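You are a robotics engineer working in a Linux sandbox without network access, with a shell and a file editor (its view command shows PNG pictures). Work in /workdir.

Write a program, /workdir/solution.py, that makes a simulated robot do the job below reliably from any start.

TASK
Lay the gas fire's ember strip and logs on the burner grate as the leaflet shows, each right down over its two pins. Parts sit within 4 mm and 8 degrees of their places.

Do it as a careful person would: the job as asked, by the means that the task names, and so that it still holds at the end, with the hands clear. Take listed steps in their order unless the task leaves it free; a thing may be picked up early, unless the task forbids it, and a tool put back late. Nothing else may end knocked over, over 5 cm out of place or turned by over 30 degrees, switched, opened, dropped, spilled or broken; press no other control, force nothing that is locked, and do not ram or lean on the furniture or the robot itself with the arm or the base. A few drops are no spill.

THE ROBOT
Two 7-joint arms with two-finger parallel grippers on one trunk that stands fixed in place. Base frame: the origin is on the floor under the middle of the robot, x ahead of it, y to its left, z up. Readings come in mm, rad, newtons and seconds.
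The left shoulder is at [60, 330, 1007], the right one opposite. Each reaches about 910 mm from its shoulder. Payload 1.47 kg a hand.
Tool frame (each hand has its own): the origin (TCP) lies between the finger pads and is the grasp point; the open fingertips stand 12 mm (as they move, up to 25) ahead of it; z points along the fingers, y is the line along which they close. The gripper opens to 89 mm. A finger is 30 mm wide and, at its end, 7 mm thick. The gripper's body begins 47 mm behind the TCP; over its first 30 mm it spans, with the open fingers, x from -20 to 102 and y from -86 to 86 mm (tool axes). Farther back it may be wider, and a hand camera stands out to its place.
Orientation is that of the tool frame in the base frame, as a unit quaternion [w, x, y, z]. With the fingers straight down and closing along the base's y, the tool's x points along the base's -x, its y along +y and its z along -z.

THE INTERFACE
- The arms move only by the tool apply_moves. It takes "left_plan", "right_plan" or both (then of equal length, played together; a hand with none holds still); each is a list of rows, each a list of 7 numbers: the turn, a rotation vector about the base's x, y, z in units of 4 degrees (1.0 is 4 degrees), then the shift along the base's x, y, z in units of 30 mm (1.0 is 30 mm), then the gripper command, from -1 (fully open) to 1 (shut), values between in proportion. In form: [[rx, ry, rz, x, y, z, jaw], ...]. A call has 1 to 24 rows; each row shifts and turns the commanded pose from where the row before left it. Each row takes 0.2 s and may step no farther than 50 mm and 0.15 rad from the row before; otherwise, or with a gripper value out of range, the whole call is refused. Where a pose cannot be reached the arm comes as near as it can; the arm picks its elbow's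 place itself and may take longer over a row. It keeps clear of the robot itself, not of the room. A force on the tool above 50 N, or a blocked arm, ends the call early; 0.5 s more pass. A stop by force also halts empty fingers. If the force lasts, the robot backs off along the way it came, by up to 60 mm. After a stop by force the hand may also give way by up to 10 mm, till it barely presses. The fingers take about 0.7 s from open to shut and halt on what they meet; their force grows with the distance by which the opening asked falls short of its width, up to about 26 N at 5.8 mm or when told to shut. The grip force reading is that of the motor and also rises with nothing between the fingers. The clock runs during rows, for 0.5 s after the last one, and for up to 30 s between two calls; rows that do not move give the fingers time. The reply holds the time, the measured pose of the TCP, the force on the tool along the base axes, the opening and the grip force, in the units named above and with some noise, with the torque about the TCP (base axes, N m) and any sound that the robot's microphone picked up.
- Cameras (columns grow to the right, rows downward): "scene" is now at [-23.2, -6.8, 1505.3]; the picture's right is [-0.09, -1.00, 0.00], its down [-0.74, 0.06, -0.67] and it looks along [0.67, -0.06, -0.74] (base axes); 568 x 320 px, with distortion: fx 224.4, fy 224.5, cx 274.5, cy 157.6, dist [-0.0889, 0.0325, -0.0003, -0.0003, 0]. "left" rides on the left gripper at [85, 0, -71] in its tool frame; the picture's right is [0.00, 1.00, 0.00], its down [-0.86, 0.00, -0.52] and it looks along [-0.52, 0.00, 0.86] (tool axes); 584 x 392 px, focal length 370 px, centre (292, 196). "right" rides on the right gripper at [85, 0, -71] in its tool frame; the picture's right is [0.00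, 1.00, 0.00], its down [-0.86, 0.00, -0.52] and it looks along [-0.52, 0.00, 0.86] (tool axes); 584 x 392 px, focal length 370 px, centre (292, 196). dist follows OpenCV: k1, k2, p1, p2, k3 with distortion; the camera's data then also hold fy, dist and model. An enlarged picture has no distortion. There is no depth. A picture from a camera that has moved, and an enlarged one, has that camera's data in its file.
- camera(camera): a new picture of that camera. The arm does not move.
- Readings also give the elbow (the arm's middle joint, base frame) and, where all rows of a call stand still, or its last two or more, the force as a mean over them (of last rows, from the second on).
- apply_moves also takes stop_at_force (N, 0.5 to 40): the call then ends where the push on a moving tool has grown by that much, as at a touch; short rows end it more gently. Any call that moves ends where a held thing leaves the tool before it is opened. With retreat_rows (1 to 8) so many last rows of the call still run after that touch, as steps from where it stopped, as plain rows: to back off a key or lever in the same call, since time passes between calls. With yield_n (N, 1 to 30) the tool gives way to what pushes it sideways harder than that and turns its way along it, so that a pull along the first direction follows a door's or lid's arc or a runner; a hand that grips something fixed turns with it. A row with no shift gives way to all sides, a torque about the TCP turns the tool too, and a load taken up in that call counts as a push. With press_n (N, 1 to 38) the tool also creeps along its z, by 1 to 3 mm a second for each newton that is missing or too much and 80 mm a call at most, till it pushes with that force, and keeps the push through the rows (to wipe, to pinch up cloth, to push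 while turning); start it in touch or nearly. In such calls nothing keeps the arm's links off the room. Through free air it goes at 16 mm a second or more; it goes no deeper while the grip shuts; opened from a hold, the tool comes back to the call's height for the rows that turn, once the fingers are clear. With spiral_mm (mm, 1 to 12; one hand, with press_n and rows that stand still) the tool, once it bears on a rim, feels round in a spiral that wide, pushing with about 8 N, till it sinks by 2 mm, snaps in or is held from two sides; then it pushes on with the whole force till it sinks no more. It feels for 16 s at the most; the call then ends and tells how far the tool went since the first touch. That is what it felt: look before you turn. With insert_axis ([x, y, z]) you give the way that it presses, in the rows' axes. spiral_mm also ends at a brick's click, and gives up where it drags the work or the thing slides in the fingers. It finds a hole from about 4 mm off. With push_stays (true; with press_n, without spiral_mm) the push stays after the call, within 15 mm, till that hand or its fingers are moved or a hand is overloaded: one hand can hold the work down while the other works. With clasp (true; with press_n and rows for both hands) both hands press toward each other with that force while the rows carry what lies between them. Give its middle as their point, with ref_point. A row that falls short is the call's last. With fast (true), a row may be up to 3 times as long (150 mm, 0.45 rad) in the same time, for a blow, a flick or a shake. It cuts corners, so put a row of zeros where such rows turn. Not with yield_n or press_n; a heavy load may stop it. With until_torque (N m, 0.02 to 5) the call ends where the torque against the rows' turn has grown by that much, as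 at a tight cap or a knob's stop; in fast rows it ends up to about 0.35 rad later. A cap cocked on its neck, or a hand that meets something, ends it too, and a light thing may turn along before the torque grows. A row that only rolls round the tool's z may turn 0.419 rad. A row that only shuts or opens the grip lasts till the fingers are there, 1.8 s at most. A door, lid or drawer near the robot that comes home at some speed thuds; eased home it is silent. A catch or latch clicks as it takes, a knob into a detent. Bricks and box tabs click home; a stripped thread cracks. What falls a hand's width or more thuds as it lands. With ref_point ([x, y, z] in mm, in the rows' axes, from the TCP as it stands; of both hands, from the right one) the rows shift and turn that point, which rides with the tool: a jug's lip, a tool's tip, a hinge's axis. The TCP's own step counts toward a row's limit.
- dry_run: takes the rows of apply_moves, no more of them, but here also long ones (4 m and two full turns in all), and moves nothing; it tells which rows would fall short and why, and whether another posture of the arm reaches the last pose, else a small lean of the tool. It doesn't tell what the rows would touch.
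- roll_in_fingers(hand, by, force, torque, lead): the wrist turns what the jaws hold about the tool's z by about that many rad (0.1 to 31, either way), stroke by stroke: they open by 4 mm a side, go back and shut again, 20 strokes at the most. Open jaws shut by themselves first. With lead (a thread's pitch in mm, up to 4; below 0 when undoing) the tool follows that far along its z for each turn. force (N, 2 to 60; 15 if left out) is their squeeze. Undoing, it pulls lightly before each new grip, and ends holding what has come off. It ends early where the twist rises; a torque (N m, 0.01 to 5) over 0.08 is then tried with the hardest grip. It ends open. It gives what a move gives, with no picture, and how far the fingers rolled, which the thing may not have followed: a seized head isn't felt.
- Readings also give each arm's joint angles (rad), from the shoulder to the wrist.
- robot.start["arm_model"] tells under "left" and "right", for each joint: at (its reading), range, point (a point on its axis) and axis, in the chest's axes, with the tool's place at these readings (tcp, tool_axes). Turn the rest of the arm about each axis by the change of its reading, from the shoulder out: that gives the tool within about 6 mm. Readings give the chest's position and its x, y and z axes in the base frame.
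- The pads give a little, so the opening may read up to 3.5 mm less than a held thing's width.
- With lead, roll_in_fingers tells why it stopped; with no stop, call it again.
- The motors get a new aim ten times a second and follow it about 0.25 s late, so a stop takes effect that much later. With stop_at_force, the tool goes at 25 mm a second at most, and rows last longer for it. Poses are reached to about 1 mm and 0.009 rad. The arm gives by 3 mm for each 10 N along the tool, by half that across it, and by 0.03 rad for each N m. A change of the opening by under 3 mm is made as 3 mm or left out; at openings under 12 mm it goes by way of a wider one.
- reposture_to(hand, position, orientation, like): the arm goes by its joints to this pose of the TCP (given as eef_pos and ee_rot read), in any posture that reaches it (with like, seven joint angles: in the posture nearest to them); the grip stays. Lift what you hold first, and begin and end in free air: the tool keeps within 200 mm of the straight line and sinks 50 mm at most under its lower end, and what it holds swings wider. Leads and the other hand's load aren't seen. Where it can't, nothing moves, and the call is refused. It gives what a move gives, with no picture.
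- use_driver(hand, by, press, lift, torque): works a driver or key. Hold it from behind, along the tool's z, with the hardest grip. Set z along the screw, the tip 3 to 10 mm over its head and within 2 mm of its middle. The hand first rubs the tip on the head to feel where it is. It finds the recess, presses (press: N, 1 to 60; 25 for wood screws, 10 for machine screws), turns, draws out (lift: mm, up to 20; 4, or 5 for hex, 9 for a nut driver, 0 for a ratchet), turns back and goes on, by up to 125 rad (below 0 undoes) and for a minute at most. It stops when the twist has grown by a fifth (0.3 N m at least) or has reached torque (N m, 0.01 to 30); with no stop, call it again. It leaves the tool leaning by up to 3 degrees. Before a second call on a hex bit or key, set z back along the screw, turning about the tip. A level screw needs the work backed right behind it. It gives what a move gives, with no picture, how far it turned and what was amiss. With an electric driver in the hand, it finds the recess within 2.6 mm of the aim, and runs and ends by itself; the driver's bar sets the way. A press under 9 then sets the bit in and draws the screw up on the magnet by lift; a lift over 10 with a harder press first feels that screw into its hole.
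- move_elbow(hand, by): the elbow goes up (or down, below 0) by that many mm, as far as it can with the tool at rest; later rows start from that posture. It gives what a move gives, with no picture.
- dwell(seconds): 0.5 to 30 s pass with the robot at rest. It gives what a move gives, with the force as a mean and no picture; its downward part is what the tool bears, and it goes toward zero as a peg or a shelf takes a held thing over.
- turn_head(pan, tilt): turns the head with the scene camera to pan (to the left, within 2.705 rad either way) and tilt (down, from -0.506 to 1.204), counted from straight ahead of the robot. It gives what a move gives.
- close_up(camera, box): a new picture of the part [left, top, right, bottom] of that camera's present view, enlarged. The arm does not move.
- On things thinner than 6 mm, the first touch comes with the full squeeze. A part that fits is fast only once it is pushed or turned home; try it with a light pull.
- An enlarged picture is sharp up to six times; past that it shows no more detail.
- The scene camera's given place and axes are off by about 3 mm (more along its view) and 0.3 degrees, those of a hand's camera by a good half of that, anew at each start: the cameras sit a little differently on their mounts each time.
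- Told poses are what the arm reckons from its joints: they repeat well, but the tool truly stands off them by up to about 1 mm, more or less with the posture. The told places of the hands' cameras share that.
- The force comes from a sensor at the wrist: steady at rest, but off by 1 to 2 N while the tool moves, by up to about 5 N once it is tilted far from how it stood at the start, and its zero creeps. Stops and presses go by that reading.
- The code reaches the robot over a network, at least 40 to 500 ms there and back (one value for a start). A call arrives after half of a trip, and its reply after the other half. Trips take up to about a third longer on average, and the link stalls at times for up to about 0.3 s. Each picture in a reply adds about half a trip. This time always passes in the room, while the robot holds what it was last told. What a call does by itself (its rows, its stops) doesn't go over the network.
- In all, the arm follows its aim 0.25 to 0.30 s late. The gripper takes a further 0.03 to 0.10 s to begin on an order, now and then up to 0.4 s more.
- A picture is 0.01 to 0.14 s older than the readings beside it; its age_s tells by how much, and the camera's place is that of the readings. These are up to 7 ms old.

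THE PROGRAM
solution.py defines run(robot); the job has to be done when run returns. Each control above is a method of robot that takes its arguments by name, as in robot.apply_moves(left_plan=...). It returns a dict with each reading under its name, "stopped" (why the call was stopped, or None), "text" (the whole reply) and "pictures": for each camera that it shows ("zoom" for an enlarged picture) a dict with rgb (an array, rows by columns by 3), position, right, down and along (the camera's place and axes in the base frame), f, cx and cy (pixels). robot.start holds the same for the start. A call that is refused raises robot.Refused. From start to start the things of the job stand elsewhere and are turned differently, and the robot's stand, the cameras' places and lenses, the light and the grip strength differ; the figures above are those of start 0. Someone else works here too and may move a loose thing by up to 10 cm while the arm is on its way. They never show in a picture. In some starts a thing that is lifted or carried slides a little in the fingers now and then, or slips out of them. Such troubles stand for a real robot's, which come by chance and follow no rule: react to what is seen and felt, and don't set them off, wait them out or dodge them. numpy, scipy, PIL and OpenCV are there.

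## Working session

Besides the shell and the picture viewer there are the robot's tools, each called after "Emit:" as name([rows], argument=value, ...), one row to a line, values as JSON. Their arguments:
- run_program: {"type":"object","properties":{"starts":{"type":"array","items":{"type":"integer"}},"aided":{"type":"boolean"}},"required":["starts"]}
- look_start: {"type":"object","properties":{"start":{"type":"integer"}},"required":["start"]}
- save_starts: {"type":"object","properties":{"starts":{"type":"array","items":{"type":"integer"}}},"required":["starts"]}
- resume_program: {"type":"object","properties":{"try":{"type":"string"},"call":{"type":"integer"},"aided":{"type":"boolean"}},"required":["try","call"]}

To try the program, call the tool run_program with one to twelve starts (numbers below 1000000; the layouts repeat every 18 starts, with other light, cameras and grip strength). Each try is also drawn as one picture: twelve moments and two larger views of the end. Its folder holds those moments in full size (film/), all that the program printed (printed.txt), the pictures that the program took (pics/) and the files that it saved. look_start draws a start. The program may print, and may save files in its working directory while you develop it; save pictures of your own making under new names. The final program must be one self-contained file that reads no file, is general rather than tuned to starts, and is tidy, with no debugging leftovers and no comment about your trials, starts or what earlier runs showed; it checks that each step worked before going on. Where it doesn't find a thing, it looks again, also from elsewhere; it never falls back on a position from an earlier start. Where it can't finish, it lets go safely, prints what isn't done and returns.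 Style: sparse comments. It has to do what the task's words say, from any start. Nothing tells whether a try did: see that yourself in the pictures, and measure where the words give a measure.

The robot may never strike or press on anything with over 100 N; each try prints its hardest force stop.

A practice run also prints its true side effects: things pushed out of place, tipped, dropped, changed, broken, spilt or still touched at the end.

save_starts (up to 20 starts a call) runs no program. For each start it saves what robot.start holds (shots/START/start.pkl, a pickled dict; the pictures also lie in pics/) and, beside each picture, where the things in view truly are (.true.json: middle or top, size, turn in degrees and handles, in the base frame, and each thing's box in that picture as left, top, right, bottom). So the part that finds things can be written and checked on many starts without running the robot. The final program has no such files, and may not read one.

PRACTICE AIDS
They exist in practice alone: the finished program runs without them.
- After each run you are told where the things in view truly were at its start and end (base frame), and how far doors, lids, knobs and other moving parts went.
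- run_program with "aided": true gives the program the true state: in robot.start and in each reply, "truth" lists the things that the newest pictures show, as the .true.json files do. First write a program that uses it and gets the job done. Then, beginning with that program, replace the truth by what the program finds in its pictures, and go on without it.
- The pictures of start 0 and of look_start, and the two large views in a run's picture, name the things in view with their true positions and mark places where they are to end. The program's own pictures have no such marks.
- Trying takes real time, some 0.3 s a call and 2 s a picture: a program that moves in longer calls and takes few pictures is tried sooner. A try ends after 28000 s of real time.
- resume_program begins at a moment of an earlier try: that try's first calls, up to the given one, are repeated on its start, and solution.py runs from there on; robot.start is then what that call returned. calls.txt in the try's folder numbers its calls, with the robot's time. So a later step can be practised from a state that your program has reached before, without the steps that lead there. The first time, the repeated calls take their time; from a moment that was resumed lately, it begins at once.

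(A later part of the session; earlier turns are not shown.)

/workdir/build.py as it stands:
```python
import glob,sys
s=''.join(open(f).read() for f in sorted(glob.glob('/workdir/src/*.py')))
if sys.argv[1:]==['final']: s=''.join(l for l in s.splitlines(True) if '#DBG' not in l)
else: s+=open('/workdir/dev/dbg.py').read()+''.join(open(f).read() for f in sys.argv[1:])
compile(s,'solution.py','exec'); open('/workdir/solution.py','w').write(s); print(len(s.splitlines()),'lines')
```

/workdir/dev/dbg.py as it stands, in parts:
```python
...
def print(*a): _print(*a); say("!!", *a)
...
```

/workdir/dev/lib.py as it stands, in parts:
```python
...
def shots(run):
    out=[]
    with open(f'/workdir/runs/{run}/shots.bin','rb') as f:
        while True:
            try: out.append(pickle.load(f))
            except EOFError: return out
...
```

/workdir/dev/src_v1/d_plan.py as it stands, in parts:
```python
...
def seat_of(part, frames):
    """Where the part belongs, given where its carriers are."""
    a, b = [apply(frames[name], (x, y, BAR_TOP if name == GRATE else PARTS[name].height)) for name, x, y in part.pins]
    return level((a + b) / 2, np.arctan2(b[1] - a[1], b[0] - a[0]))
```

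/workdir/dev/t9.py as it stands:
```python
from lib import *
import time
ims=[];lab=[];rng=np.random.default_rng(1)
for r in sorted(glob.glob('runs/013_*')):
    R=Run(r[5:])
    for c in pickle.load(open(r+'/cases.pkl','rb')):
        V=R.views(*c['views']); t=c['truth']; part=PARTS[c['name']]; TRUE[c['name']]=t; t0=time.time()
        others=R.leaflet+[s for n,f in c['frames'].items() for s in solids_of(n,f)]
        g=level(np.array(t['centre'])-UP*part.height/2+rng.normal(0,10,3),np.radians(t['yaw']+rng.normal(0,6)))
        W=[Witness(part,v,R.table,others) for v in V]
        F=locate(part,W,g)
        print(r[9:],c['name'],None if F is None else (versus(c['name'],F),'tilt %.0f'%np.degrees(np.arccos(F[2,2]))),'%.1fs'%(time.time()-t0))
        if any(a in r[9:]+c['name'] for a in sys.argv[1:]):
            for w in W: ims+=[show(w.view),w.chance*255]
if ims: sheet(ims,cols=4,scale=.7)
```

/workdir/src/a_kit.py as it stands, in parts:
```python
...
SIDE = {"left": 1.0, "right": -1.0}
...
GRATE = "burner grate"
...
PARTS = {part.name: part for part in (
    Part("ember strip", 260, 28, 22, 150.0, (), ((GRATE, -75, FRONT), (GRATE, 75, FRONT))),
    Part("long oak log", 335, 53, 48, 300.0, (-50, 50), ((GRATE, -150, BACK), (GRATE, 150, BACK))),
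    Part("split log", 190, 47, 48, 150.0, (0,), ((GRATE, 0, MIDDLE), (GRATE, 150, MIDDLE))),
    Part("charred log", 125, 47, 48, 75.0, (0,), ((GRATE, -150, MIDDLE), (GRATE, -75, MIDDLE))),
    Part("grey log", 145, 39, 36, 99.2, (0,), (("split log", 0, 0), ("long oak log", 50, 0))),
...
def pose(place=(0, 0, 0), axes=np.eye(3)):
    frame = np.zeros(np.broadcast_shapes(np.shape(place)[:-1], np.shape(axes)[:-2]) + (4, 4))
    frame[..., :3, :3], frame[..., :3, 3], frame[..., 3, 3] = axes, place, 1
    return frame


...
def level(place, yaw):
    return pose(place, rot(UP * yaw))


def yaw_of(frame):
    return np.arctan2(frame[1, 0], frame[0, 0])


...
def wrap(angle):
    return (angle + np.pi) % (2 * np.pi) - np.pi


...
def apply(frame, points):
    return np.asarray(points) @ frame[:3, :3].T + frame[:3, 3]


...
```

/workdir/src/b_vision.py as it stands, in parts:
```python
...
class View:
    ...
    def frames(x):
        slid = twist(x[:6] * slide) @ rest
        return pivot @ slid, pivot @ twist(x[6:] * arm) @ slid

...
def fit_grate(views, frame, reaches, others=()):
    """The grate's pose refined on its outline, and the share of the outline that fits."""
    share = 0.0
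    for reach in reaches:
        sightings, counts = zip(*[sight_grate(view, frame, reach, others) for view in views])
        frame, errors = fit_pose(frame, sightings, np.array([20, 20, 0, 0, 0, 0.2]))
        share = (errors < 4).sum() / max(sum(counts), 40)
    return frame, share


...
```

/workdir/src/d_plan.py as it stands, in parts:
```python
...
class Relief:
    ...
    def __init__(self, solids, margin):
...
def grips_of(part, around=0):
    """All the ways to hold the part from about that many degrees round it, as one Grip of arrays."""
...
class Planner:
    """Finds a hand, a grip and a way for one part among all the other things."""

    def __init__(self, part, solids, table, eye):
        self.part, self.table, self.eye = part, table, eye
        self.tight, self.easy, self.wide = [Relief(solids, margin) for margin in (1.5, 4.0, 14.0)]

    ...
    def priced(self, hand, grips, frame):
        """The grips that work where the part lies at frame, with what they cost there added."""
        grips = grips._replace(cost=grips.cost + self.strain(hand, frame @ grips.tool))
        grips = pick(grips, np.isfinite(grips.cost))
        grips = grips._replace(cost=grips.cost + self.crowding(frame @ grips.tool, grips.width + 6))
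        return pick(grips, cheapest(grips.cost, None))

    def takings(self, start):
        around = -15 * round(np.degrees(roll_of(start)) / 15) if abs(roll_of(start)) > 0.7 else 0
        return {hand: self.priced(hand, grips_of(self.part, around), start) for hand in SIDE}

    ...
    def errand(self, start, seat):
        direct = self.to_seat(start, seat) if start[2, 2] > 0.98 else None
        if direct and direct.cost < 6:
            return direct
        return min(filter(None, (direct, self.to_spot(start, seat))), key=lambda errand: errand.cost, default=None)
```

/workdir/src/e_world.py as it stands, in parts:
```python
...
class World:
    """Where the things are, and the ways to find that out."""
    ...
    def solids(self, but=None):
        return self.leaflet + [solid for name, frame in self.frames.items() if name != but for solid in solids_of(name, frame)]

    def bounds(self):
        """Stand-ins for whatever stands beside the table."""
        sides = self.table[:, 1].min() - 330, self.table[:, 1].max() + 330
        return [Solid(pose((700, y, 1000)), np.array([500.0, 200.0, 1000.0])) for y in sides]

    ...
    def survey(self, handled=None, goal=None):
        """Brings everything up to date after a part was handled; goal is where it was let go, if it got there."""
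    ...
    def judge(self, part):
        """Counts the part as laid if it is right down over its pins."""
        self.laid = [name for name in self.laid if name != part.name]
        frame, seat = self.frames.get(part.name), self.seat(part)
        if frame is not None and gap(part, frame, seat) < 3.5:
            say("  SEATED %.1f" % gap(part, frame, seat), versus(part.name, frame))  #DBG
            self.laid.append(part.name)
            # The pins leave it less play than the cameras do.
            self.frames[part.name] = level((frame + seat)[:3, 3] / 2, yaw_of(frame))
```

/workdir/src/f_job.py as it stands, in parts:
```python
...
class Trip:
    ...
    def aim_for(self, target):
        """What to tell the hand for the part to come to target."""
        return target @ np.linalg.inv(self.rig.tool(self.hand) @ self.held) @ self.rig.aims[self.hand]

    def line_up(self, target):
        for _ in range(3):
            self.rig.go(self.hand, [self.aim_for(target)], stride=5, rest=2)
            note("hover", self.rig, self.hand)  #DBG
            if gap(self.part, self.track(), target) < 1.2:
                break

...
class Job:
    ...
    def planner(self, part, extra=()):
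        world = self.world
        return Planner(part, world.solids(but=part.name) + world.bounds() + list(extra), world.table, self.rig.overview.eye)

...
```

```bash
            return False
        finally:
            self.let_go()


class Job:
    TRIPS_PER_PART = 9

    def __init__(self, robot):
        self.rig = Rig(robot)
        self.world = World(self.rig)

    def planner(self, part, extra=()):
        world = self.world
        return Planner(part, world.solids(but=part.name) + world.bounds() + list(extra), world.table, self.rig.overview.eye)

    def neighbours(self, part, frame, within):
        """The other loose parts near the part at frame."""
        loose = [other for name, other in PARTS.items() if name in self.world.frames and name not in (part.name, *self.world.laid)]
        return [other for other in loose if
                distance(solids_of(part.name, frame), apply(self.world.frames[other.name], skin_of(other))).min() < within]

    def options(self, part):
        """Yields planners and errands that bring the part nearer to being laid, the best first."""
        world, seat = self.world, self.world.seat(part)

        def aside(other):
            planner = self.planner(other)
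            return planner, planner.to_spot(world.frames[other.name], world.seat(other))

        for other in self.neighbours(part, seat, 80):
            frame = world.frames[other.name]
            if self.planner(other, solids_of(part.name, seat)).ease(frame) > self.planner(other).ease(frame) + 3:
                yield aside(other)
        planner = self.planner(part)
        yield from map(aside, self.neighbours(part, seat, 5))
        yield planner, planner.errand(world.frames[part.name], seat)
        yield from map(aside, self.neighbours(part, world.frames[part.name], 40))

    def build(self):
        world, trips = self.world, dict.fromkeys(PARTS, 0)
        world.explore()
        while len(world.laid) < len(PARTS):
            part = next(part for name, part in PARTS.items() if name not in world.laid)
            trips[part.name] += 1
            if trips[part.name] > self.TRIPS_PER_PART:
                raise Setback(f"the {part.name} could not be laid")
            if part.name not in world.frames:
                world.survey()
                if part.name not in world.frames:
                    raise Setback(f"the {part.name} is not to be found")
                continue
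            planner, errand = next((option for option in self.options(part) if option[1]), (None, None))
            if errand is None:
                raise Setback(f"no hand can get at the {part.name}")
            say(planner.part.name, describe(planner.part, errand))  #DBG
            arrived = Trip(self.rig, planner, errand).carry_out()
            world.survey(planner.part, errand.goal if arrived else None)


def run(robot):
    robot = Spy(robot)  #DBG
    job = Job(robot)
    try:
        job.build()
        print("All seven parts are down over their pins.")
    except (Setback, robot.Refused) as setback:
        print(f"Stopped: {setback}. Not laid:", ", ".join(name for name in PARTS if name not in job.world.laid))
    finally: robot.finish(job.world)  #DBG
E
python3 - <<'E'
s=open('/workdir/src/b_vision.py').read()
s=s.replace('''    a, b = [at_height(s.view.eye, apply(s.view.frame, s.seen[0]), z + part.height) for s in sightings]
''','''    if len(sightings) < 2:
        return None
    a, b = [at_height(s.view.eye, apply(s.view.frame, s.seen[0]), z + part.height) for s in sightings]
''')
s=s.replace('''def contour(solids''','''def fit_level(part, frame, views):
    """frame moved in its own plane onto the holes as the views show them."""
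    sightings = [sighting for view in views for sighting in sight_holes([view], part, frame, 6)]
    return fit_pose(frame, sightings, np.array([3, 3, 0, 0, 0, 1.5 / part.span]))[0]


def contour(solids''')
old=s[s.index('    def find_part(self'):s.index('def edge_margin')]
s=s.replace(old,'''    def find_part(self, part, table, free, relief):
        """The part's rough pose in the free cells, on top of whatever is there; or None."""
        chance = (self.chance[part.name] + self.chance[GRATE] * (part.name == "charred log")) * (free & self.inside(table))
        score, middle, yaw = self.find_bar(chance, part.length, part.width * 1.2)
        if score < 0.3:
            return None
        middle = at_height(self.eye, middle, TABLE_Z + part.height / 2) - UP * part.height / 2
        shifts, turns = np.arange(-10, 11, 2), np.linspace(-50, 50, 21) / part.length
        frames = np.array([level(middle + (x, y, 0), yaw + turn) for x, y, turn in lattice(shifts, shifts, turns)])
        cells = self.cell_of(apply_all(frames, skin_of(part))).astype(np.float32)
        frame = frames[cv2.remap(cv2.GaussianBlur(chance, (0, 0), 1.5), cells, None, cv2.INTER_LINEAR).sum(1).argmax()]
        while relief.lack(apply(frame, spine_of(part, 30) * (0.8, 1, 1))) > 0 and frame[2, 3] < TABLE_Z + 150:
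            frame = shifted(frame, 5 * unit(self.eye - middle))
        return frame


''')
s=s.replace('''    def cell_of(self''','''    def changes(self, before):
        step = cv2.GaussianBlur(self.colour - before.colour, (0, 0), 1.0)
        return cv2.morphologyEx((abs(step) > (0.15, 0.05, 0.07)).any(2).astype(np.uint8), cv2.MORPH_CLOSE, np.ones((7, 7))) > 0

    def cell_of(self''')
open('/workdir/src/b_vision.py','w').write(s)
s=open('/workdir/src/c_rig.py').read()
s=s.replace('def face_table(self):','def face_table(self, pan):').replace('pan=-0.1','pan=pan')
open('/workdir/src/c_rig.py','w').write(s)
E
cat > dev/t4.py <<'E'
from lib import *
import time
exec(_d[_d.index('def describe('):_d.index('class Spy')]) if '_d' in dir() else None
import lib; exec(lib._d[lib._d.index('def describe('):lib._d.index('class Spy')])
ROOM=pickle.load(open('dev/room.pkl','rb'))
class O: pass
def job_of(k):
    J=Job.__new__(Job); J.rig=O(); J.rig.overview=O(); J.rig.overview.eye=np.array([-23,-7,1505.]); W=J.world=World(J.rig)
    W.table=ROOM[k][0]; W.leaflet=[Solid(*s) for s in ROOM[k][1]]; W.frames={n:true_pose(t) for n,t in TRUTH[k].items()}
    return J,W
if __name__=='__main__':
  for k in map(int,sys.argv[1:]) if sys.argv[1:] else range(18):
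    J,W=job_of(k); print('layout',k)
    for n,p in PARTS.items():
        for tr in range(4):
            t0=time.time()
            P,e=next((o for o in J.options(p) if o[1]),(None,None))
            if e is None: print('   ',n,'NONE !!!!!!!!!!'); break
            fin=e.goal[2,3]>785
            if e.cost>5 or not fin or len(sys.argv)==2: print('   ',P.part.name[:5],describe(P.part,e),'h%.0f'%(e.path[:,2,3].max()-740),'' if fin else 'VIA (%s)'%n[:5],'%.1fs'%(time.time()-t0))
            W.frames[P.part.name]=e.goal
            if fin: break
        W.frames[n]=W.seat(p); W.laid.append(n)
E
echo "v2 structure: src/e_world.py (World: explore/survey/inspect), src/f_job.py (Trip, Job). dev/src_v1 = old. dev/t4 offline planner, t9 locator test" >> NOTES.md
export OMP_NUM_THREADS=1; (python3 dev/t4.py 0 1 2 3 4 5 6 7 8 > /tmp/a.txt 2>&1 & python3 dev/t4.py 9 10 11 12 13 14 15 16 17 > /tmp/b.txt 2>&1; wait; cat /tmp/a.txt /tmp/b.txt)
```

```text
layout 0
    long  right cost 9.3 f+1 o-12 p+40 r-16 d5 to [ 804.3  -102.51  790.  ] 95 h104  3.9s
    grey  left cost 3.8 f-1 o+0 p+0 r-0 d13 to [600. 175. 740.] 180 h22 VIA (grey ) 3.2s
    thin  right cost 7.2 f+1 o-55 p+10 r+0 d8 to [ 720. -500.  740.] -60 h22 VIA (thin ) 4.2s
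    thin  right cost 5.7 f+1 o+12 p-10 r+6 d7 to [755.67 -97.36 874.  ] -85 h177  1.0s
layout 1
    long  right cost 5.7 f+1 o-12 p+40 r+0 d3 to [ 728.47 -111.09  790.  ] 91 h94  1.5s
    grey  left cost 5.0 f+1 o-25 p+40 r+0 d3 to [ 681.57 -174.42  838.  ] 16 h141  1.2s
    thin  right cost 5.0 f-1 o+55 p+30 r+0 d1 to [ 740. -500.  740.] 150 h22 VIA (thin ) 3.8s
layout 2
    grey  left cost 5.2 f+1 o-38 p+40 r+0 d3 to [ 688.57 -177.42  838.  ] 16 h141  0.5s
    thin  right cost 7.0 f-1 o+75 p+20 r+6 d5 to [ 760. -400.  740.] -150 h54 VIA (thin ) 4.1s
layout 3
    thin  right cost 10.9 f-1 o-0 p-0 r+24 d3 to [ 820. -425.  740.] -150 h57 VIA (long ) 4.6s
layout 4
    long  right cost 5.8 f+1 o-12 p+30 r-6 d7 to [763.58 -94.76 790.  ] 97 h104  0.7s
    grey  left cost 3.9 f+1 o+0 p-0 r-0 d13 to [640. 200. 740.] 60 h22 VIA (grey ) 3.4s
layout 5
    ember left cost 5.0 f+1 o-12 p+30 r+0 d3 to [ 663.71 -148.64  790.  ] -97 h93  0.8s
    long  right cost 6.3 f+1 o-12 p+30 r-6 d7 to [ 808.62 -166.43  790.  ] 83 h104  3.9s
    grey  left cost 3.4 f-1 o+0 p+0 r-0 d13 to [600. 125. 740.] 180 h22 VIA (grey ) 3.1s
    thin  right cost 7.8 f-1 o+55 p+10 r-12 d5 to [ 760. -600.  740.] 120 h22 VIA (thin ) 3.3s
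layout 6
    grey  left cost 4.1 f+1 o+0 p-0 r-0 d13 to [600. 175. 740.] 0 h22 VIA (grey ) 3.7s
    thin  right cost 8.3 f-1 o+55 p+20 r-12 d2 to [ 740. -475.  740.] 150 h117 VIA (thin ) 3.7s
layout 7
    thin  right cost 8.9 f+1 o+12 p-0 r-24 d3 to [ 760. -475.  740.] 60 h22 VIA (thin ) 4.2s
layout 8
    thin  right cost 6.0 f-1 o-0 p-0 r+12 d8 to [ 780. -325.  740.] -120 h22 VIA (thin ) 4.1s
layout 9
    ember right cost 7.0 f+1 o-75 p+40 r+0 d0 to [ 741.27 -136.02  790.  ] 86 h93  5.9s
    thin  right cost 4.8 f-1 o+75 p+20 r+0 d5 to [ 740. -500.  740.] 180 h22 VIA (thin ) 5.2s
layout 10
    long  left cost 8.2 f+1 o+0 p+30 r+16 d3 to [777.38 -56.16 790.  ] -94 h93  4.3s
    thin  right cost 9.7 f-1 o+38 p+0 r-24 d3 to [ 800. -450.  740.] 120 h22 VIA (thin ) 3.1s
layout 11
    grey  left cost 3.6 f+1 o+0 p-0 r-0 d13 to [600. 200. 740.] 30 h22 VIA (grey ) 3.4s
    thin  right cost 11.3 f+1 o+0 p-0 r+31 d-0 to [ 720. -525.  740.] -60 h22 VIA (thin ) 3.5s
layout 12
    long  right cost 7.8 f+1 o-12 p+40 r-12 d3 to [786.95 -82.13 790.  ] 96 h104  3.8s
    grey  left cost 4.3 f-1 o+0 p+0 r-0 d13 to [600. 175. 740.] 180 h22 VIA (grey ) 3.5s
    thin  right cost 5.6 f-1 o+0 p+30 r+0 d5 to [738.23 -77.83 874.  ] -84 h177  0.4s
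layout 13
    thin  right cost 6.5 f-1 o+75 p+10 r-12 d5 to [ 760. -525.  740.] 120 h22 VIA (thin ) 3.3s
layout 14
    grey  left cost 7.9 f-1 o+0 p+0 r-0 d13 to [660. 125. 740.] 90 h22 VIA (grey ) 3.0s
    grey  right cost 5.8 f+1 o+0 p-0 r-16 d10 to [795.14 -90.71 838.  ] 99 h141  0.9s
    thin  right cost 5.6 f-1 o+75 p+20 r+0 d5 to [723.66 -83.19 874.  ] 174 h177  0.2s
layout 15
    thin  right cost 7.8 f-1 o-75 p+0 r-12 d8 to [ 700. -475.  740.] 120 h153 VIA (thin ) 4.4s
layout 16
    long  left cost 8.4 f+1 o+0 p+10 r+0 d17 to [680. 150. 740.] 0 h22 VIA (long ) 3.7s
    long  right cost 5.9 f+1 o-12 p+30 r-6 d7 to [780.47 -95.09 790.  ] 91 h104  1.6s
    charr right cost 4.9 f-1 o+12 p+0 r-6 d17 to [ 700. -625.  740.] 90 h22 VIA (charr) 4.2s
    grey  left cost 3.9 f+1 o+0 p-0 r-0 d13 to [600. 175. 740.] 0 h22 VIA (grey ) 3.8s
layout 17
    long  right cost 5.8 f+1 o-12 p+30 r-6 d7 to [ 792.38 -158.16  790.  ] 86 h105  1.3s
    grey  left cost 3.9 f+1 o+0 p-0 r-0 d13 to [600. 125. 740.] 0 h22 VIA (grey ) 3.3s
    thin  right cost 8.9 f+1 o-55 p+10 r-20 d1 to [ 800. -525.  740.] 30 h22 VIA (thin ) 3.2s
```

```bash
cd /workdir && sed -i 's/F=locate(part,W,g)/F=locate(part,W,g,None)/' dev/t9.py && python3 dev/t9.py | tr '\n' ' ' | sed 's/s      outline/\noutline/g; s/  */ /g' | cut -c1-170; python3 build.py
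```

```text
 outline 0.49 holes 5.17 sightings 7 odds 0.02 -0.02 start0 thin branch ('true(0.0 -0.4 0.4 yaw 0.3 tilt 7)', 'tilt 8') 0.8
outline 0.50 holes 4.91 sightings 8 odds 0.90 -0.07 start0 birch log ('true(-0.1 -1.0 -0.5 yaw -0.1 tilt 0)', 'tilt 4') 0.8
outline 0.55 holes 5.07 sightings 8 odds 2.58 -0.02 start0 charred log ('true(0.3 0.4 -0.5 yaw 0.1 tilt 0)', 'tilt 1') 0.7
outline 0.50 holes 1.99 sightings 3 odds -0.57 0.86 start0 split log ('true(-0.4 -0.3 -0.1 yaw -0.1 tilt 90)', 'tilt 88') 0.5
outline 0.60 holes 3.69 sightings 5 odds 0.02 -0.02 start1 thin branch ('true(-0.4 1.9 -0.3 yaw 0.4 tilt 173)', 'tilt 2') 0.6
outline 0.05 holes 0.51 start1 charred log None 0.7
outline 0.11 holes 0.23 start1 split log None 0.7
outline 0.56 holes 5.00 sightings 8 odds 0.02 -0.02 start12 thin branch ('true(-1.4 -1.2 0.2 yaw 0.5 tilt 180)', 'tilt 1') 0.8
outline 0.41 holes 4.33 sightings 8 odds -0.91 -0.02 start12 grey log ('true(0.6 4.4 -0.2 yaw 0.4 tilt 144)', 'tilt 151') 0.8
outline 0.56 holes 1.56 sightings 2 odds 2.06 -1.01 start12 charred log ('true(1.3 -0.2 1.3 yaw -0.2 tilt 90)', 'tilt 91') 0.7
outline 0.48 holes 1.92 sightings 2 odds -0.60 1.08 start12 split log ('true(2.6 -0.4 1.5 yaw 0.5 tilt 90)', 'tilt 88') 0.5
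outline 0.41 holes 4.08 sightings 5 odds 0.02 -0.02 start16 thin branch ('true(0.6 -0.8 0.2 yaw -0.3 tilt 32)', 'tilt 34') 0.6
outline 0.34 holes 4.47 sightings 6 odds 0.62 -0.02 start16 grey log ('true(0.5 0.4 -0.2 yaw -0.5 tilt 8)', 'tilt 2') 0.7
outline 0.52 holes 2.24 sightings 4 odds -0.72 0.67 start16 charred log ('true(0.6 0.1 1.0 yaw 0.3 tilt 90)', 'tilt 89') 0.5
outline 0.50 holes 1.56 sightings 2 odds -0.89 1.08 start16 split log ('true(1.1 0.4 -0.7 yaw 0.6 tilt 90)', 'tilt 88') 0.5
outline 0.41 holes 3.82 sightings 4 odds 2.62 -0.02 start16 long oak log ('true(-0.4 -0.0 -0.7 yaw -0.4 tilt 8)', 'tilt 9') 0.8
outline 0.51 holes 5.19 sightings 8 odds 0.02 -0.02 start4 thin branch ('true(-0.6 0.4 -0.1 yaw 0.2 tilt 0)', 'tilt 3') 0.6
outline 0.56 holes 1.70 sightings 2 odds 2.06 -0.80 start4 charred log ('true(1.0 -0.2 0.0 yaw 0.5 tilt 90)', 'tilt 90') 0.6
outline 0.44 holes 4.97 sightings 8 odds -0.22 -0.01 start4 split log ('true(-0.5 -2.4 0.9 yaw -0.0 tilt 133)', 'tilt 137') 0.7
outline 0.53 holes 5.18 sightings 2 odds 0.02 -0.02 start8 thin branch ('true(0.9 -0.6 0.1 yaw 0.3 tilt 0)', 'tilt 2') 0.7
outline 0.53 holes 1.54 sightings 0 odds -1.20 1.73 start8 charred log ('true(-1.0 0.6 -0.3 yaw 0.8 tilt 90)', 'tilt 94') 0.8
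outline 0.37 holes 1.34 sightings 0 odds -0.96 1.95 start8 split log ('true(-1.1 -0.6 -1.0 yaw -0.4 tilt 90)', 'tilt 94') 0.7
outline 0.43 holes 3.85 sightings 7 odds 2.62 -0.02 start8 long oak log ('true(-1.9 -0.2 -0.3 yaw 0.4 tilt 0)', 'tilt 1') 0.7s 
1591 lines
```

Emit:
run_program(starts=[2,3,8,9,11], aided=true)

```text
start 2: the program ran to its end; ended at 987 s after 631 calls; force stops 0; side effects: none; picture: runs/014_start2/film.png
truly, at the start (base frame, mm): burner grate middle [655.0, -128.0, 778.0], turned -89.0 degrees; ember strip middle [677.0, 255.0, 751.0], turned 14.0 degrees; long oak log middle [724.0, 145.0, 773.0], turned 4.0 degrees; charred log middle [656.0, -589.0, 773.0], turned -74.0 degrees; split log middle [632.0, -375.0, 773.0], turned 0.0 degrees; birch log middle [602.0, -445.0, 767.0], turned -5.0 degrees; grey log middle [684.0, 394.0, 767.0], turned -17.0 degrees; thin branch middle [842.0, -222.0, 753.0], turned -104.0 degrees
truly, at the end (base frame, mm): burner grate middle [655.0, -128.0, 778.0], turned -89.0 degrees; ember strip middle [590.0, -117.0, 801.0], turned -89.0 degrees; long oak log middle [736.0, -113.0, 823.0], turned 91.0 degrees; charred log middle [637.0, -3.0, 823.0], turned -89.0 degrees; split log middle [641.0, -191.0, 823.0], turned 92.0 degrees; birch log middle [600.0, -374.0, 760.0], turned 1.0 degrees; grey log middle [687.0, -130.0, 865.0], turned 53.0 degrees; thin branch middle [842.0, -222.0, 753.0], turned -104.0 degrees
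Setback: the right hand didn't arrive: out of reach.
Setback: the right hand didn't arrive: out of reach.
Setback: the right hand didn't arrive: out of reach.
Setback: the right hand didn't arrive: out of reach.
Setback: the right hand didn't arrive: out of reach.
Setback: the right hand didn't arrive: out of reach.
Setback: the right hand didn't arrive: out of reach.
Setback: the right hand didn't arrive: stopped in row 8 (right hand): the held thing left the tool; the commanded pose is now the measured one.
Stopped: the birch log could not be laid. Not laid: birch log, thin branch
laid 5 calls 631 real 853

start 3: the program ran to its end; ended at 1065 s after 619 calls; force stops 0; side effects: none; picture: runs/014_start3/film.png
truly, at the start (base frame, mm): burner grate middle [671.0, -164.0, 778.0], turned -85.0 degrees; ember strip middle [685.0, 187.0, 751.0], turned 179.0 degrees; long oak log middle [710.0, 95.0, 773.0], turned 0.0 degrees; charred log middle [663.0, -663.0, 773.0], turned 179.0 degrees; split log middle [626.0, -413.0, 773.0], turned 3.0 degrees; birch log middle [661.0, -522.0, 767.0], turned -28.0 degrees; grey log middle [649.0, 298.0, 767.0], turned 57.0 degrees; thin branch middle [864.0, -233.0, 753.0], turned -87.0 degrees
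truly, at the end (base frame, mm): burner grate middle [671.0, -164.0, 778.0], turned -85.0 degrees; ember strip middle [606.0, -157.0, 801.0], turned -85.0 degrees; long oak log middle [750.0, -145.0, 823.0], turned 95.0 degrees; charred log middle [645.0, -41.0, 823.0], turned -85.0 degrees; split log middle [661.0, -228.0, 823.0], turned 95.0 degrees; birch log middle [659.0, -525.0, 767.0], turned -25.0 degrees; grey log middle [704.0, -164.0, 865.0], turned 57.0 degrees; thin branch middle [820.0, -425.0, 753.0], turned -150.0 degrees
Setback: the right hand didn't arrive: out of reach.
Setback: the right hand didn't arrive: out of reach.
Setback: the right hand didn't arrive: out of reach.
Setback: the right hand didn't arrive: out of reach.
Setback: the right hand didn't arrive: out of reach.
Setback: the right hand didn't arrive: out of reach.
Setback: the right hand didn't arrive: out of reach.
Setback: the right hand didn't arrive: out of reach.
Setback: the right hand didn't arrive: out of reach.
Stopped: the birch log could not be laid. Not laid: birch log, thin branch
laid 5 calls 619 real 908

start 8: the program ran to its end; ended at 370 s after 299 calls; force stops 0; side effects: none; picture: runs/014_start8/film.png
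truly, at the start (base frame, mm): burner grate middle [717.0, 15.0, 778.0], turned 1.0 degrees; ember strip middle [669.0, 276.0, 751.0], turned 2.0 degrees; long oak log middle [727.0, 213.0, 773.0], turned 0.0 degrees; charred log middle [591.0, -531.0, 773.0], turned 147.0 degrees; split log middle [628.0, -248.0, 773.0], turned 2.0 degrees; birch log middle [661.0, -416.0, 767.0], turned -13.0 degrees; grey log middle [709.0, 433.0, 767.0], turned -33.0 degrees; thin branch middle [818.0, -379.0, 753.0], turned -106.0 degrees
truly, at the end (base frame, mm): burner grate middle [717.0, 15.0, 778.0], turned 1.0 degrees; ember strip middle [708.0, -51.0, 801.0], turned 1.0 degrees; long oak log middle [704.0, 96.0, 823.0], turned 1.0 degrees; charred log middle [594.0, -4.0, 823.0], turned -178.0 degrees; split log middle [782.0, 1.0, 823.0], turned 1.0 degrees; birch log middle [625.0, 45.0, 865.0], turned 58.0 degrees; grey log middle [768.0, 49.0, 865.0], turned -74.0 degrees; thin branch middle [697.0, 47.0, 887.0], turned -178.0 degrees
All seven parts are down over their pins.
laid 7 calls 299 real 362

start 9: the program ran to its end; ended at 823 s after 594 calls; force stops 0; side effects: none; picture: runs/014_start9/film.png
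truly, at the start (base frame, mm): burner grate middle [677.0, -119.0, 778.0], turned 86.0 degrees; ember strip middle [748.0, 220.0, 751.0], turned 6.0 degrees; long oak log middle [748.0, 131.0, 773.0], turned -1.0 degrees; charred log middle [664.0, -643.0, 773.0], turned 156.0 degrees; split log middle [635.0, -361.0, 773.0], turned -1.0 degrees; birch log middle [640.0, -510.0, 767.0], turned -39.0 degrees; grey log middle [681.0, 300.0, 767.0], turned -5.0 degrees; thin branch middle [908.0, -516.0, 753.0], turned 179.0 degrees; drip pan middle [575.0, 924.0, 745.0], turned -90.0 degrees
truly, at the end (base frame, mm): burner grate middle [677.0, -119.0, 778.0], turned 86.0 degrees; ember strip middle [741.0, -135.0, 801.0], turned 86.0 degrees; long oak log middle [596.0, -126.0, 823.0], turned -94.0 degrees; charred log middle [683.0, -244.0, 823.0], turned 86.0 degrees; split log middle [696.0, -57.0, 823.0], turned 86.0 degrees; birch log middle [630.0, -508.0, 767.0], turned -39.0 degrees; grey log middle [646.0, -114.0, 865.0], turned 48.0 degrees; thin branch middle [908.0, -516.0, 753.0], turned 179.0 degrees
Setback: the right hand didn't arrive: out of reach.
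Setback: the right hand didn't arrive: out of reach.
Setback: the right hand didn't arrive: out of reach.
Setback: the right hand didn't arrive: out of reach.
Setback: the right hand didn't arrive: out of reach.
Setback: the right hand didn't arrive: out of reach.
Setback: the right hand didn't arrive: out of reach.
Setback: the right hand didn't arrive: out of reach.
Setback: the right hand didn't arrive: out of reach.
Stopped: the birch log could not be laid. Not laid: birch log, thin branch
laid 5 calls 594 real 782

start 11: the program ran to its end; ended at 917 s after 655 calls; force stops 0; side effects: none; picture: runs/014_start11/film.png
truly, at the start (base frame, mm): burner grate middle [663.0, -162.0, 778.0], turned -89.0 degrees; ember strip middle [777.0, 201.0, 751.0], turned 6.0 degrees; long oak log middle [712.0, 102.0, 773.0], turned 1.0 degrees; charred log middle [650.0, -626.0, 773.0], turned 21.0 degrees; split log middle [625.0, -420.0, 773.0], turned -1.0 degrees; birch log middle [603.0, -521.0, 767.0], turned -9.0 degrees; grey log middle [703.0, 346.0, 767.0], turned 36.0 degrees; thin branch middle [882.0, -516.0, 753.0], turned -99.0 degrees
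truly, at the end (base frame, mm): burner grate middle [663.0, -162.0, 778.0], turned -89.0 degrees; ember strip middle [597.0, -152.0, 801.0], turned -88.0 degrees; long oak log middle [742.0, -148.0, 823.0], turned 91.0 degrees; charred log middle [645.0, -38.0, 823.0], turned 91.0 degrees; split log middle [649.0, -226.0, 823.0], turned 92.0 degrees; birch log middle [601.0, -483.0, 767.0], turned 0.0 degrees; grey log middle [695.0, -164.0, 865.0], turned 53.0 degrees; thin branch middle [882.0, -516.0, 753.0], turned -99.0 degrees
Setback: the long oak log is no longer where it was.
Setback: the right hand didn't arrive: out of reach.
Setback: the right hand didn't arrive: out of reach.
Setback: the right hand didn't arrive: out of reach.
Setback: the right hand didn't arrive: out of reach.
Setback: the right hand didn't arrive: out of reach.
Setback: the right hand didn't arrive: out of reach.
Setback: the right hand didn't arrive: out of reach.
Stopped: the birch log could not be laid. Not laid: birch log, thin branch
laid 5 calls 655 real 854
```

```bash
cd /workdir && grep -A22 -m1 "^birch" runs/014_start3/log.txt | cut -c1-220; grep -A22 -m1 "^birch" runs/014_start9/log.txt | cut -c1-220; echo; sed -n '/^long oak/,/^split/p' runs/014_start11/log.txt | cut -c1-200
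```

```text
birch log right cost 3.3 f+1 o+25 p-0 r-0 d13 to [ 699.5 -117.6  838. ] 126
   #234 lookout t373 err [ 0.2  0.2 -0.2] [-0.1 -0.2 -0. ] F [-0.1, 0.4, 0.3] o 59.6 q4,7 [1.278, 0.18]  
   #238 down t381 err [ 0.4 -0.3 -0.7] [-0.1 -0.2  0. ] F [0.1, 0.5, 0.5] o 59.6 q4,7 [1.339, 0.176]  
   #239 shut 39.0 t383 err [ 0.4 -0.3 -0.6] [-0.1 -0.2  0. ] F [0.4, 0.3, 0.4] o 39.2 q4,7 [1.339, 0.176]  
     like 0.76 (-0.3 -0.0 0.1|-0.1 0.0 -0.0) +1:(-0.1 -0.3) | true(0.5 -0.3 0.4 yaw 0.2 tilt 0)
   #242 carried t394 err [ 0.2  0.2 -0.8] [0.2 0.  0. ] F [-0.1, -0.2, -0.6] o 39.2 q4,7 [0.995, -1.67]  
     like 0.77 (0.9 -0.2 -0.0|-1.1 0.0 0.1) +1:(-0.6 -0.4) | -1:(0.1 -0.1) +1:(0.1 0.1) true(-0.8 -0.3 -0.4 yaw 0.4 tilt 0)
!! Setback: the right hand didn't arrive: out of reach.
   #246 setback t400 err [0. 0. 0.] [0. 0. 0.] F [-1.5, -0.3, 9.2] o 39.2 q4,7 [1.073, -1.646]  
     grate 0.54 0.53 (-0.0 0.0 0.0|0.0 0.0 -0.1)
     outline 0.41 holes 5.11
     sightings 8 odds 0.93 -0.02
  found birch log [ 660.4 -521.1  758. ] roll 0 pitch 0 true(-0.4 -0.1 -0.5 yaw -0.0 tilt 0)
birch log right cost 3.3 f+1 o+25 p-0 r-0 d13 to [ 699.5 -117.6  838. ] 126
   #277 lookout t452 err [-0.1  0.4  0. ] [-0.1  0.  -0.1] F [0.2, 0.0, 0.5] o 58.7 q4,7 [1.278, 0.178]  
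   #281 down t458 err [ 0.2 -0.1 -0.4] [-0.1  0.  -0.1] F [0.0, -0.2, 0.5] o 58.7 q4,7 [1.34, 0.176]  
   #282 shut 39.0 t459 err [ 0.2 -0.  -0.2] [-0.1  0.   0.1] F [0.1, -0.6, 0.8] o 39.2 q4,7 [1.342, 0.176]  
     like 0.75 (-0.1 0.6 -0.1|0.5 0.0 -0.0) +1:(-0.1 -0.2) | true(-0.1 -0.5 0.6 yaw -0.0 tilt 0)
   #285 carried t470 err [ 0.8 -0.1 -0.3] [-0.2  0.2  0.2] F [0.3, -0.4, -0.6] o 39.2 q4,7 [0.976, -1.672]  
     like 0.78 (0.6 -0.2 -0.3|-0.2 0.2 0.0) +1:(-0.3 -0.2) | -1:(0.0 -0.1) +1:(0.0 0.1) true(-0.5 0.3 -0.0 yaw 0.3 tilt 1)
!! Setback: the right hand didn't arrive: out of reach.
   #289 setback t476 err [0. 0. 0.] [0. 0. 0.] F [-2.3, -0.5, 8.7] o 39.2 q4,7 [1.145, -1.642]  
     grate 0.55 0.53 (-0.0 0.0 0.0|0.0 0.0 -0.1)
birch log right cost 3.1 f+1 o+38 p-0 r-0 d13 to [ 640.8 -159.7  838. ] -64
   #209 lookout t283 err [-0.5  0.1 -0.3] [ 0.   0.  -0.1] F [-0.2, 0.2, 0.3] o 58.4 q4,7 [1.361, 0.361]  
   #213 down t289 err [0.5 0.  0. ] [ 0.   0.  -0.1] F [-0.2, 0.2, 0.3] o 58.4 q4,7 [1.421, 0.358]  
   #214 shut 39.0 t291 err [ 0.6 -0.1  0.2] [0. 0. 0.] F [-0.7, 0.0, 3.2] o 39.2 q4,7 [1.421, 0.358]  
     like 0.71 (-0.1 0.5 0.1|0.3 0.0 -0.0) +1:(-0.3 -0.4) | true(0.4 -0.4 0.5 yaw 0.4 tilt 0)
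   #217 carried t299 err [-0.1 -0.4 -0.2] [-0.1  0.1 -0.2] F [-0.4, 0.0, -0.7] o 39.2 q4,7 [1.414, 1.335]  
     like 0.67 (1.1 -0.4 -0.2|-0.4 -0.3 0.0) +1:(-0.6 -0.1) | -1:(0.1 -0.1) true(-0.5 0.4 -0.5 yaw -0.3 tilt 0)
!! Setback: the right hand didn't arrive: out of reach.
   #221 setback t304 err [0. 0. 0.] [0. 0. 0.] F [-1.1, -1.8, 8.8] o 39.2 q4,7 [1.496, 1.316]  
     grate 0.96 0.96 (0.1 -0.7 0.0|0.0 0.0 -0.0)
     outline 0.41 holes 5.10
     sightings 8 odds 0.83 -0.02
  found birch log [ 639.1 -510.   758. ] roll 0 pitch 0 true(-0.0 -0.1 -0.5 yaw -0.2 tilt 0)
birch log right cost 3.1 f+1 o+38 p-0 r-0 d13 to [ 640.8 -159.7  838. ] -64
   #252 lookout t343 err [-0.3  0.1  0.1] [-0.1 -0.1 -0.1] F [-0.3, 0.4, 0.3] o 58.9 q4,7 [1.37, 0.358]  
   #256 down t349 err [ 0.  -0.4 -0.7] [-0.1 -0.1 -0.1] F [-0.2, 0.2, 0.4] o 58.9 q4,7 [1.426, 0.356]  
   #257 shut 39.0 t351 err [ 0.  -0.4 -0.5] [-0.1 -0.1 -0.1] F [-0.9, 0.5, 1.1] o 39.2 q4,7 [1.428, 0.356]  
     like 0.70 (-0.2 0.6 0.3|1.1 0.1 -0.0) +1:(0.0 -0.6) | true(0.1 -0.6 0.2 yaw -0.1 tilt 0)
   #260 carried t358 err [ 0.2 -0.7 -0.2] [-0.2 -0.   0.3] F [-0.3, 0.6, -0.7] o 39.2 q4,7 [1.415, 1.33]  
     like 0.73 (0.6 -0.4 -0.1|-0.0 -0.3 0.0) +1:(-0.4 -0.2) | -1:(0.1 -0.1) true(0.4 0.0 -0.6 yaw 0.1 tilt 0)
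!! Setback: the right hand didn't arrive: out of reach.
   #264 setback t363 err [0. 0. 0.] [0. 0. 0.] F [-0.8, -1.1, 8.6] o 39.2 q4,7 [1.461, 1.323]  
     grate 0.96 0.96 (0.2 -0.7 0.0|0.0 0.0 -0.0)

long oak log right cost 3.3 f+1 o-0 p+20 r+0 d13 to [ 742.8 -148.4  790. ] 91
   #89 lookout t124 err [-0.2 -0.2 -0.4] [-0.1  0.1 -0. ] F [0.2, -0.1, -0.2] o 72.9 q4,7 [1.051, 0.757]  
!! Setback: the long oak log is no longer where it was.
   #91 setback t124 err [-0.2 -0.2 -0.4] [-0.1  0.1 -0. ] F [0.2, -0.1, -0.2] o 72.9 q4,7 [1.051, 0.757]  
     grate 0.60 0.60 (-0.0 0.0 0.0|0.0 0.0 -0.0)
     outline 0.43 holes 1.20
     sightings 2 odds 1.84 -0.96
  found long oak log [691.1 199.9 764.3] roll -94 pitch 0 true(0.1 -3.4 0.4 yaw -0.1 tilt 90)
long oak log left cost 14.8 f+1 o-12 p-0 r+70 d10 to [680.  139.7 750.6] 0
   #115 lookout t154 err [-0.   0.1  0.2] [-0.1 -0.  -0. ] F [-0.1, 0.0, 0.1] o 71.6 q4,7 [1.611, -0.124]  
   #117 down t159 err [0.1 0.3 0.8] [-0.1 -0.  -0. ] F [-0.3, 0.0, 0.0] o 71.6 q4,7 [1.611, -0.138]  
   #118 shut 51.4 t161 err [ 0.1 -0.   1.1] [-0.1 -0.  -0. ] F [-0.5, -0.2, 2.4] o 54.0 q4,7 [1.609, -0.138]  
   #119 carried t165 err [0.1 0.3 0.9] [-0.2 -0.   0.1] F [-0.8, -0.2, -3.7] o 54.0 q4,7 [0.789, 0.557]  
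   #121 set down t169 err [0.6 0.7 0.6] [-0.  -0.1  0.2] F [-1.0, -0.1, -4.0] o 54.0 q4,7 [0.744, 0.571]  
     grate 0.60 0.61 (-0.0 0.0 0.0|0.0 0.0 -0.0)
     outline 0.41 holes 4.88
     sightings 5 odds 2.51 -0.02
  found long oak log [679.7 134.6 764. ] roll 0 pitch 0 true(0.3 0.4 -0.5 yaw 0.0 tilt 0)
long oak log right cost 3.0 f+1 o-0 p+20 r+0 d13 to [ 742.8 -148.4  790. ] 91
   #146 lookout t197 err [-0.2 -0.2  0.3] [-0.2  0.1 -0.1] F [0.1, -0.2, -0.2] o 72.9 q4,7 [1.063, 0.86]  
   #150 down t204 err [0.4 0.2 0.3] [-0.2  0.1 -0.1] F [0.0, -0.3, -0.3] o 72.9 q4,7 [0.806, 0.836]  
   #151 shut 53.0 t206 err [-0.1 -0.2  0.5] [-0.2  0.1 -0.1] F [1.5, -0.6, -0.2] o 53.2 q4,7 [0.82, 0.84]  
     like 0.84 (-0.9 -0.5 0.1|-1.6 -0.0 0.1) | true(0.8 0.7 0.4 yaw -0.0 tilt 0)
   #154 carried t214 err [0.9 0.  0.8] [0.1 0.  0.2] F [-0.1, -0.4, -3.2] o 53.2 q4,7 [0.974, -1.365]  
     like 0.86 (3.1 -0.2 -0.5|-0.2 -0.3 0.0) | -1:(0.1 -0.1) +1:(0.2 -0.0) true(0.3 0.1 0.6 yaw -0.6 tilt 0)
   #157 hover t216 err [ 0.1 -0.1  0.6] [-0.1 -0.   0.2] F [-0.1, -0.1, -3.4] o 53.2 q4,7 [0.942, -1.356]  
     like 0.82 (2.4 -0.0 -0.2|0.2 -0.3 0.0) | -1:(0.1 -0.0) +1:(0.2 -0.0) true(0.1 0.0 0.4 yaw -0.1 tilt 2)
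   #160 hover t218 err [0.3 0.2 0.1] [-0.  -0.3  0.1] F [0.0, -0.3, -3.3] o 53.2 q4,7 [0.958, -1.36]  
     like 0.83 (2.4 -0.1 0.2|0.1 -0.3 0.0) | -1:(0.0 -0.1) +1:(0.3 -0.1) true(0.2 0.1 -0.4 yaw -0.1 tilt 1)
   #163 lowered t222 err [-0.   0.5  1.4] [-0.  -0.3  0.2] F [0.4, -0.2, -0.9] o 53.2 q4,7 [0.988, -1.37]  
     like 0.82 (2.3 0.0 0.3|0.5 -0.3 -0.0) | -1:(0.1 0.1) +1:(0.3 0.0) true(-0.0 -0.2 0.2 yaw -0.2 tilt 1)
     rise [0.1 0.5]
     grate 0.23 0.22 (-0.2 0.7 0.0|0.0 0.0 0.2)
  SEATED 1.0 true(-0.3 0.2 -0.5 yaw -0.1 tilt 0)
split log right cost 3.0 f+1 o-0 p-10 r-0 d7 to [ 648.4 -225.4  790. ] 91
```

```bash
cd /workdir && python3 - <<'E'
s=open('src/e_world.py').read()
s=s.replace('''            # The pins leave it less play than the cameras do.
            self.frames[part.name] = level((frame + seat)[:3, 3] / 2, yaw_of(frame))
''','''            # The pins tell about as much as the cameras do.
            askew = wrap(2 * (yaw_of(frame) - yaw_of(seat))) / 2
            self.frames[part.name] = level((frame + seat)[:3, 3] / 2, yaw_of(seat) + askew / 2)
''')
open('src/e_world.py','w').write(s)
s=open('src/f_job.py').read()
s=s.replace("[self.aim_for(target)], stride=5, rest=2)","[self.aim_for(target)], stride=5, stop_at_force=8, rest=2)")
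s=s.replace('''        self.world = World(self.rig)

''','''        self.world = World(self.rig)
        self.failed = {name: [] for name in PARTS}

''')
s=s.replace('''        world = self.world
        return Planner(part, world.solids(but=part.name) + world.bounds() + list(extra), world.table, self.rig.overview.eye)''','''        solids = self.world.solids(but=part.name) + self.world.bounds() + list(extra)
        return Planner(part, solids, self.world.table, self.rig.overview.eye, shunned=self.failed[part.name][1:])''')
s=s.replace('''            world.survey(planner.part, errand.goal if arrived else None)
''','''            if not arrived:
                self.failed[planner.part.name].append(errand.grip)
            world.survey(planner.part, errand.goal if arrived else None)
''')
open('src/f_job.py','w').write(s)
s=open('src/d_plan.py').read()
s=s.replace('''    def __init__(self, part, solids, table, eye):
        self.part, self.table, self.eye = part, table, eye''','''    def __init__(self, part, solids, table, eye, shunned=()):
        self.part, self.table, self.eye, self.shunned = part, table, eye, shunned''')
s=s.replace('''        return {hand: self.priced(hand, grips_of(self.part, around), start) for hand in SIDE}''','''        grips = grips_of(self.part, around)
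        for grip in self.shunned:
            unlike = np.linalg.norm((grips.tool - grip.tool) / (0.3, 0.3, 0.3, 15), axis=(1, 2))
            grips = grips._replace(cost=grips.cost + 3 * np.exp(-unlike ** 2 / 2))
        return {hand: self.priced(hand, grips, start) for hand in SIDE}''')
open('src/d_plan.py','w').write(s)
E
python3 build.py
cat > dev/score.py <<'E'
# usage: score.py NNN  (aided runs: last truth in shots.bin)
from lib import *
def errors(T):
    G=T[GRATE]; fr={GRATE:level([*G['centre'][:2],740],np.radians(G['yaw']))@pose((-12.5,17.4,0))}; out=[]
    for n,p in PARTS.items():
        fr[n]=seat_of(p,fr); c=apply(fr[n],(0,0,(p.height+19*bool(p.studs))/2)); t=T[n]
        out.append((np.linalg.norm(c-t['centre']),(t['yaw']-np.degrees(yaw_of(fr[n]))+90)%180-90,t.get('tilt',0)))
    return np.array(out)
if __name__=='__main__':
  for r in sorted(glob.glob('runs/%s_*'%sys.argv[1])):
    S=shots(r[5:]); e=errors(S[-1]['truth']); print(r[5:],e[:,0].round(1),abs(e[:,1:]).max(0).round(1))
E
tail -n 22 runs/014_start2/log.txt | cut -c1-200
```

```text
1599 lines
   #569 lookout t902 err [ 0.3 -0.5  0.7] [-0.1 -0.1 -0. ] F [-0.2, -0.4, 0.3] o 58.7 q4,7 [1.735, -0.152]  
   #573 down t908 err [ 0.1  0.1 -0.5] [-0.1  0.1  0.2] F [-0.3, -0.1, 0.6] o 58.7 q4,7 [1.787, -0.161]  
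   #574 shut 39.0 t910 err [ 0.1 -0.3 -0.1] [-0.1  0.   0.1] F [-0.1, -0.2, 0.1] o 39.3 q4,7 [1.787, -0.161]  
     like 0.75 (0.0 0.5 0.1|-0.7 0.1 -0.2) +1:(0.3 -0.5) | true(0.7 -0.5 0.4 yaw -0.3 tilt 0)
!! Setback: the right hand didn't arrive: stopped in row 8 (right hand): the held thing left the tool; the commanded pose is now the measured one.
   #576 setback t913 err [0. 0. 0.] [0. 0. 0.] F [-0.4, 0.0, 0.3] o 0.0 q4,7 [1.752, -0.374] stopped in row 8 (right hand): the held thing left the tool; the comma 
     grate 0.69 0.70 (-0.3 0.3 0.0|0.0 0.0 0.1)
     outline 0.27 holes 1.96
     sightings 1 odds 2.23 -0.89
  found birch log [ 609.1 -368.9  758. ] roll -86 pitch 0 true(0.4 -1.5 -1.2 yaw -0.7 tilt 90)
birch log right cost 13.0 f+1 o-25 p-0 r+70 d5 to [ 600.  -407.1  748.9] 0
   #602 lookout t946 err [0.  0.  0.4] [0.  0.1 0.1] F [0.5, 0.0, 0.5] o 58.7 q4,7 [2.079, 0.014]  
   #604 down t952 err [ 0.4 -0.2  0.4] [0.  0.1 0.1] F [0.3, 0.1, 0.5] o 58.7 q4,7 [2.087, 0.063]  
   #605 shut 38.4 t954 err [ 0.3 -0.3  0.9] [-0.1  0.1 -0.1] F [0.1, 0.1, 1.0] o 37.6 q4,7 [2.089, 0.065]  
   #606 carried t957 err [ 0.  -0.5  0.1] [ 0.3  0.  -0.1] F [-1.1, -0.7, -1.8] o 37.6 q4,7 [1.719, -0.777]  
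   #608 set down t962 err [ 0.1 -0.6  0.7] [ 0.1  0.1 -0.2] F [-1.2, -0.8, -1.8] o 37.6 q4,7 [1.714, -0.792]  
     grate 0.70 0.69 (-0.3 0.3 0.0|0.0 0.0 0.1)
     outline 0.35 holes 1.83
     sightings 1 odds 2.01 -0.99
  found birch log [ 599.2 -383.5  758. ] roll -88 pitch -0 true(0.9 -1.6 0.1 yaw 0.4 tilt 90)
!! Stopped: the birch log could not be laid. Not laid: birch log, thin branch
!! laid 5 calls 631 real 853
```

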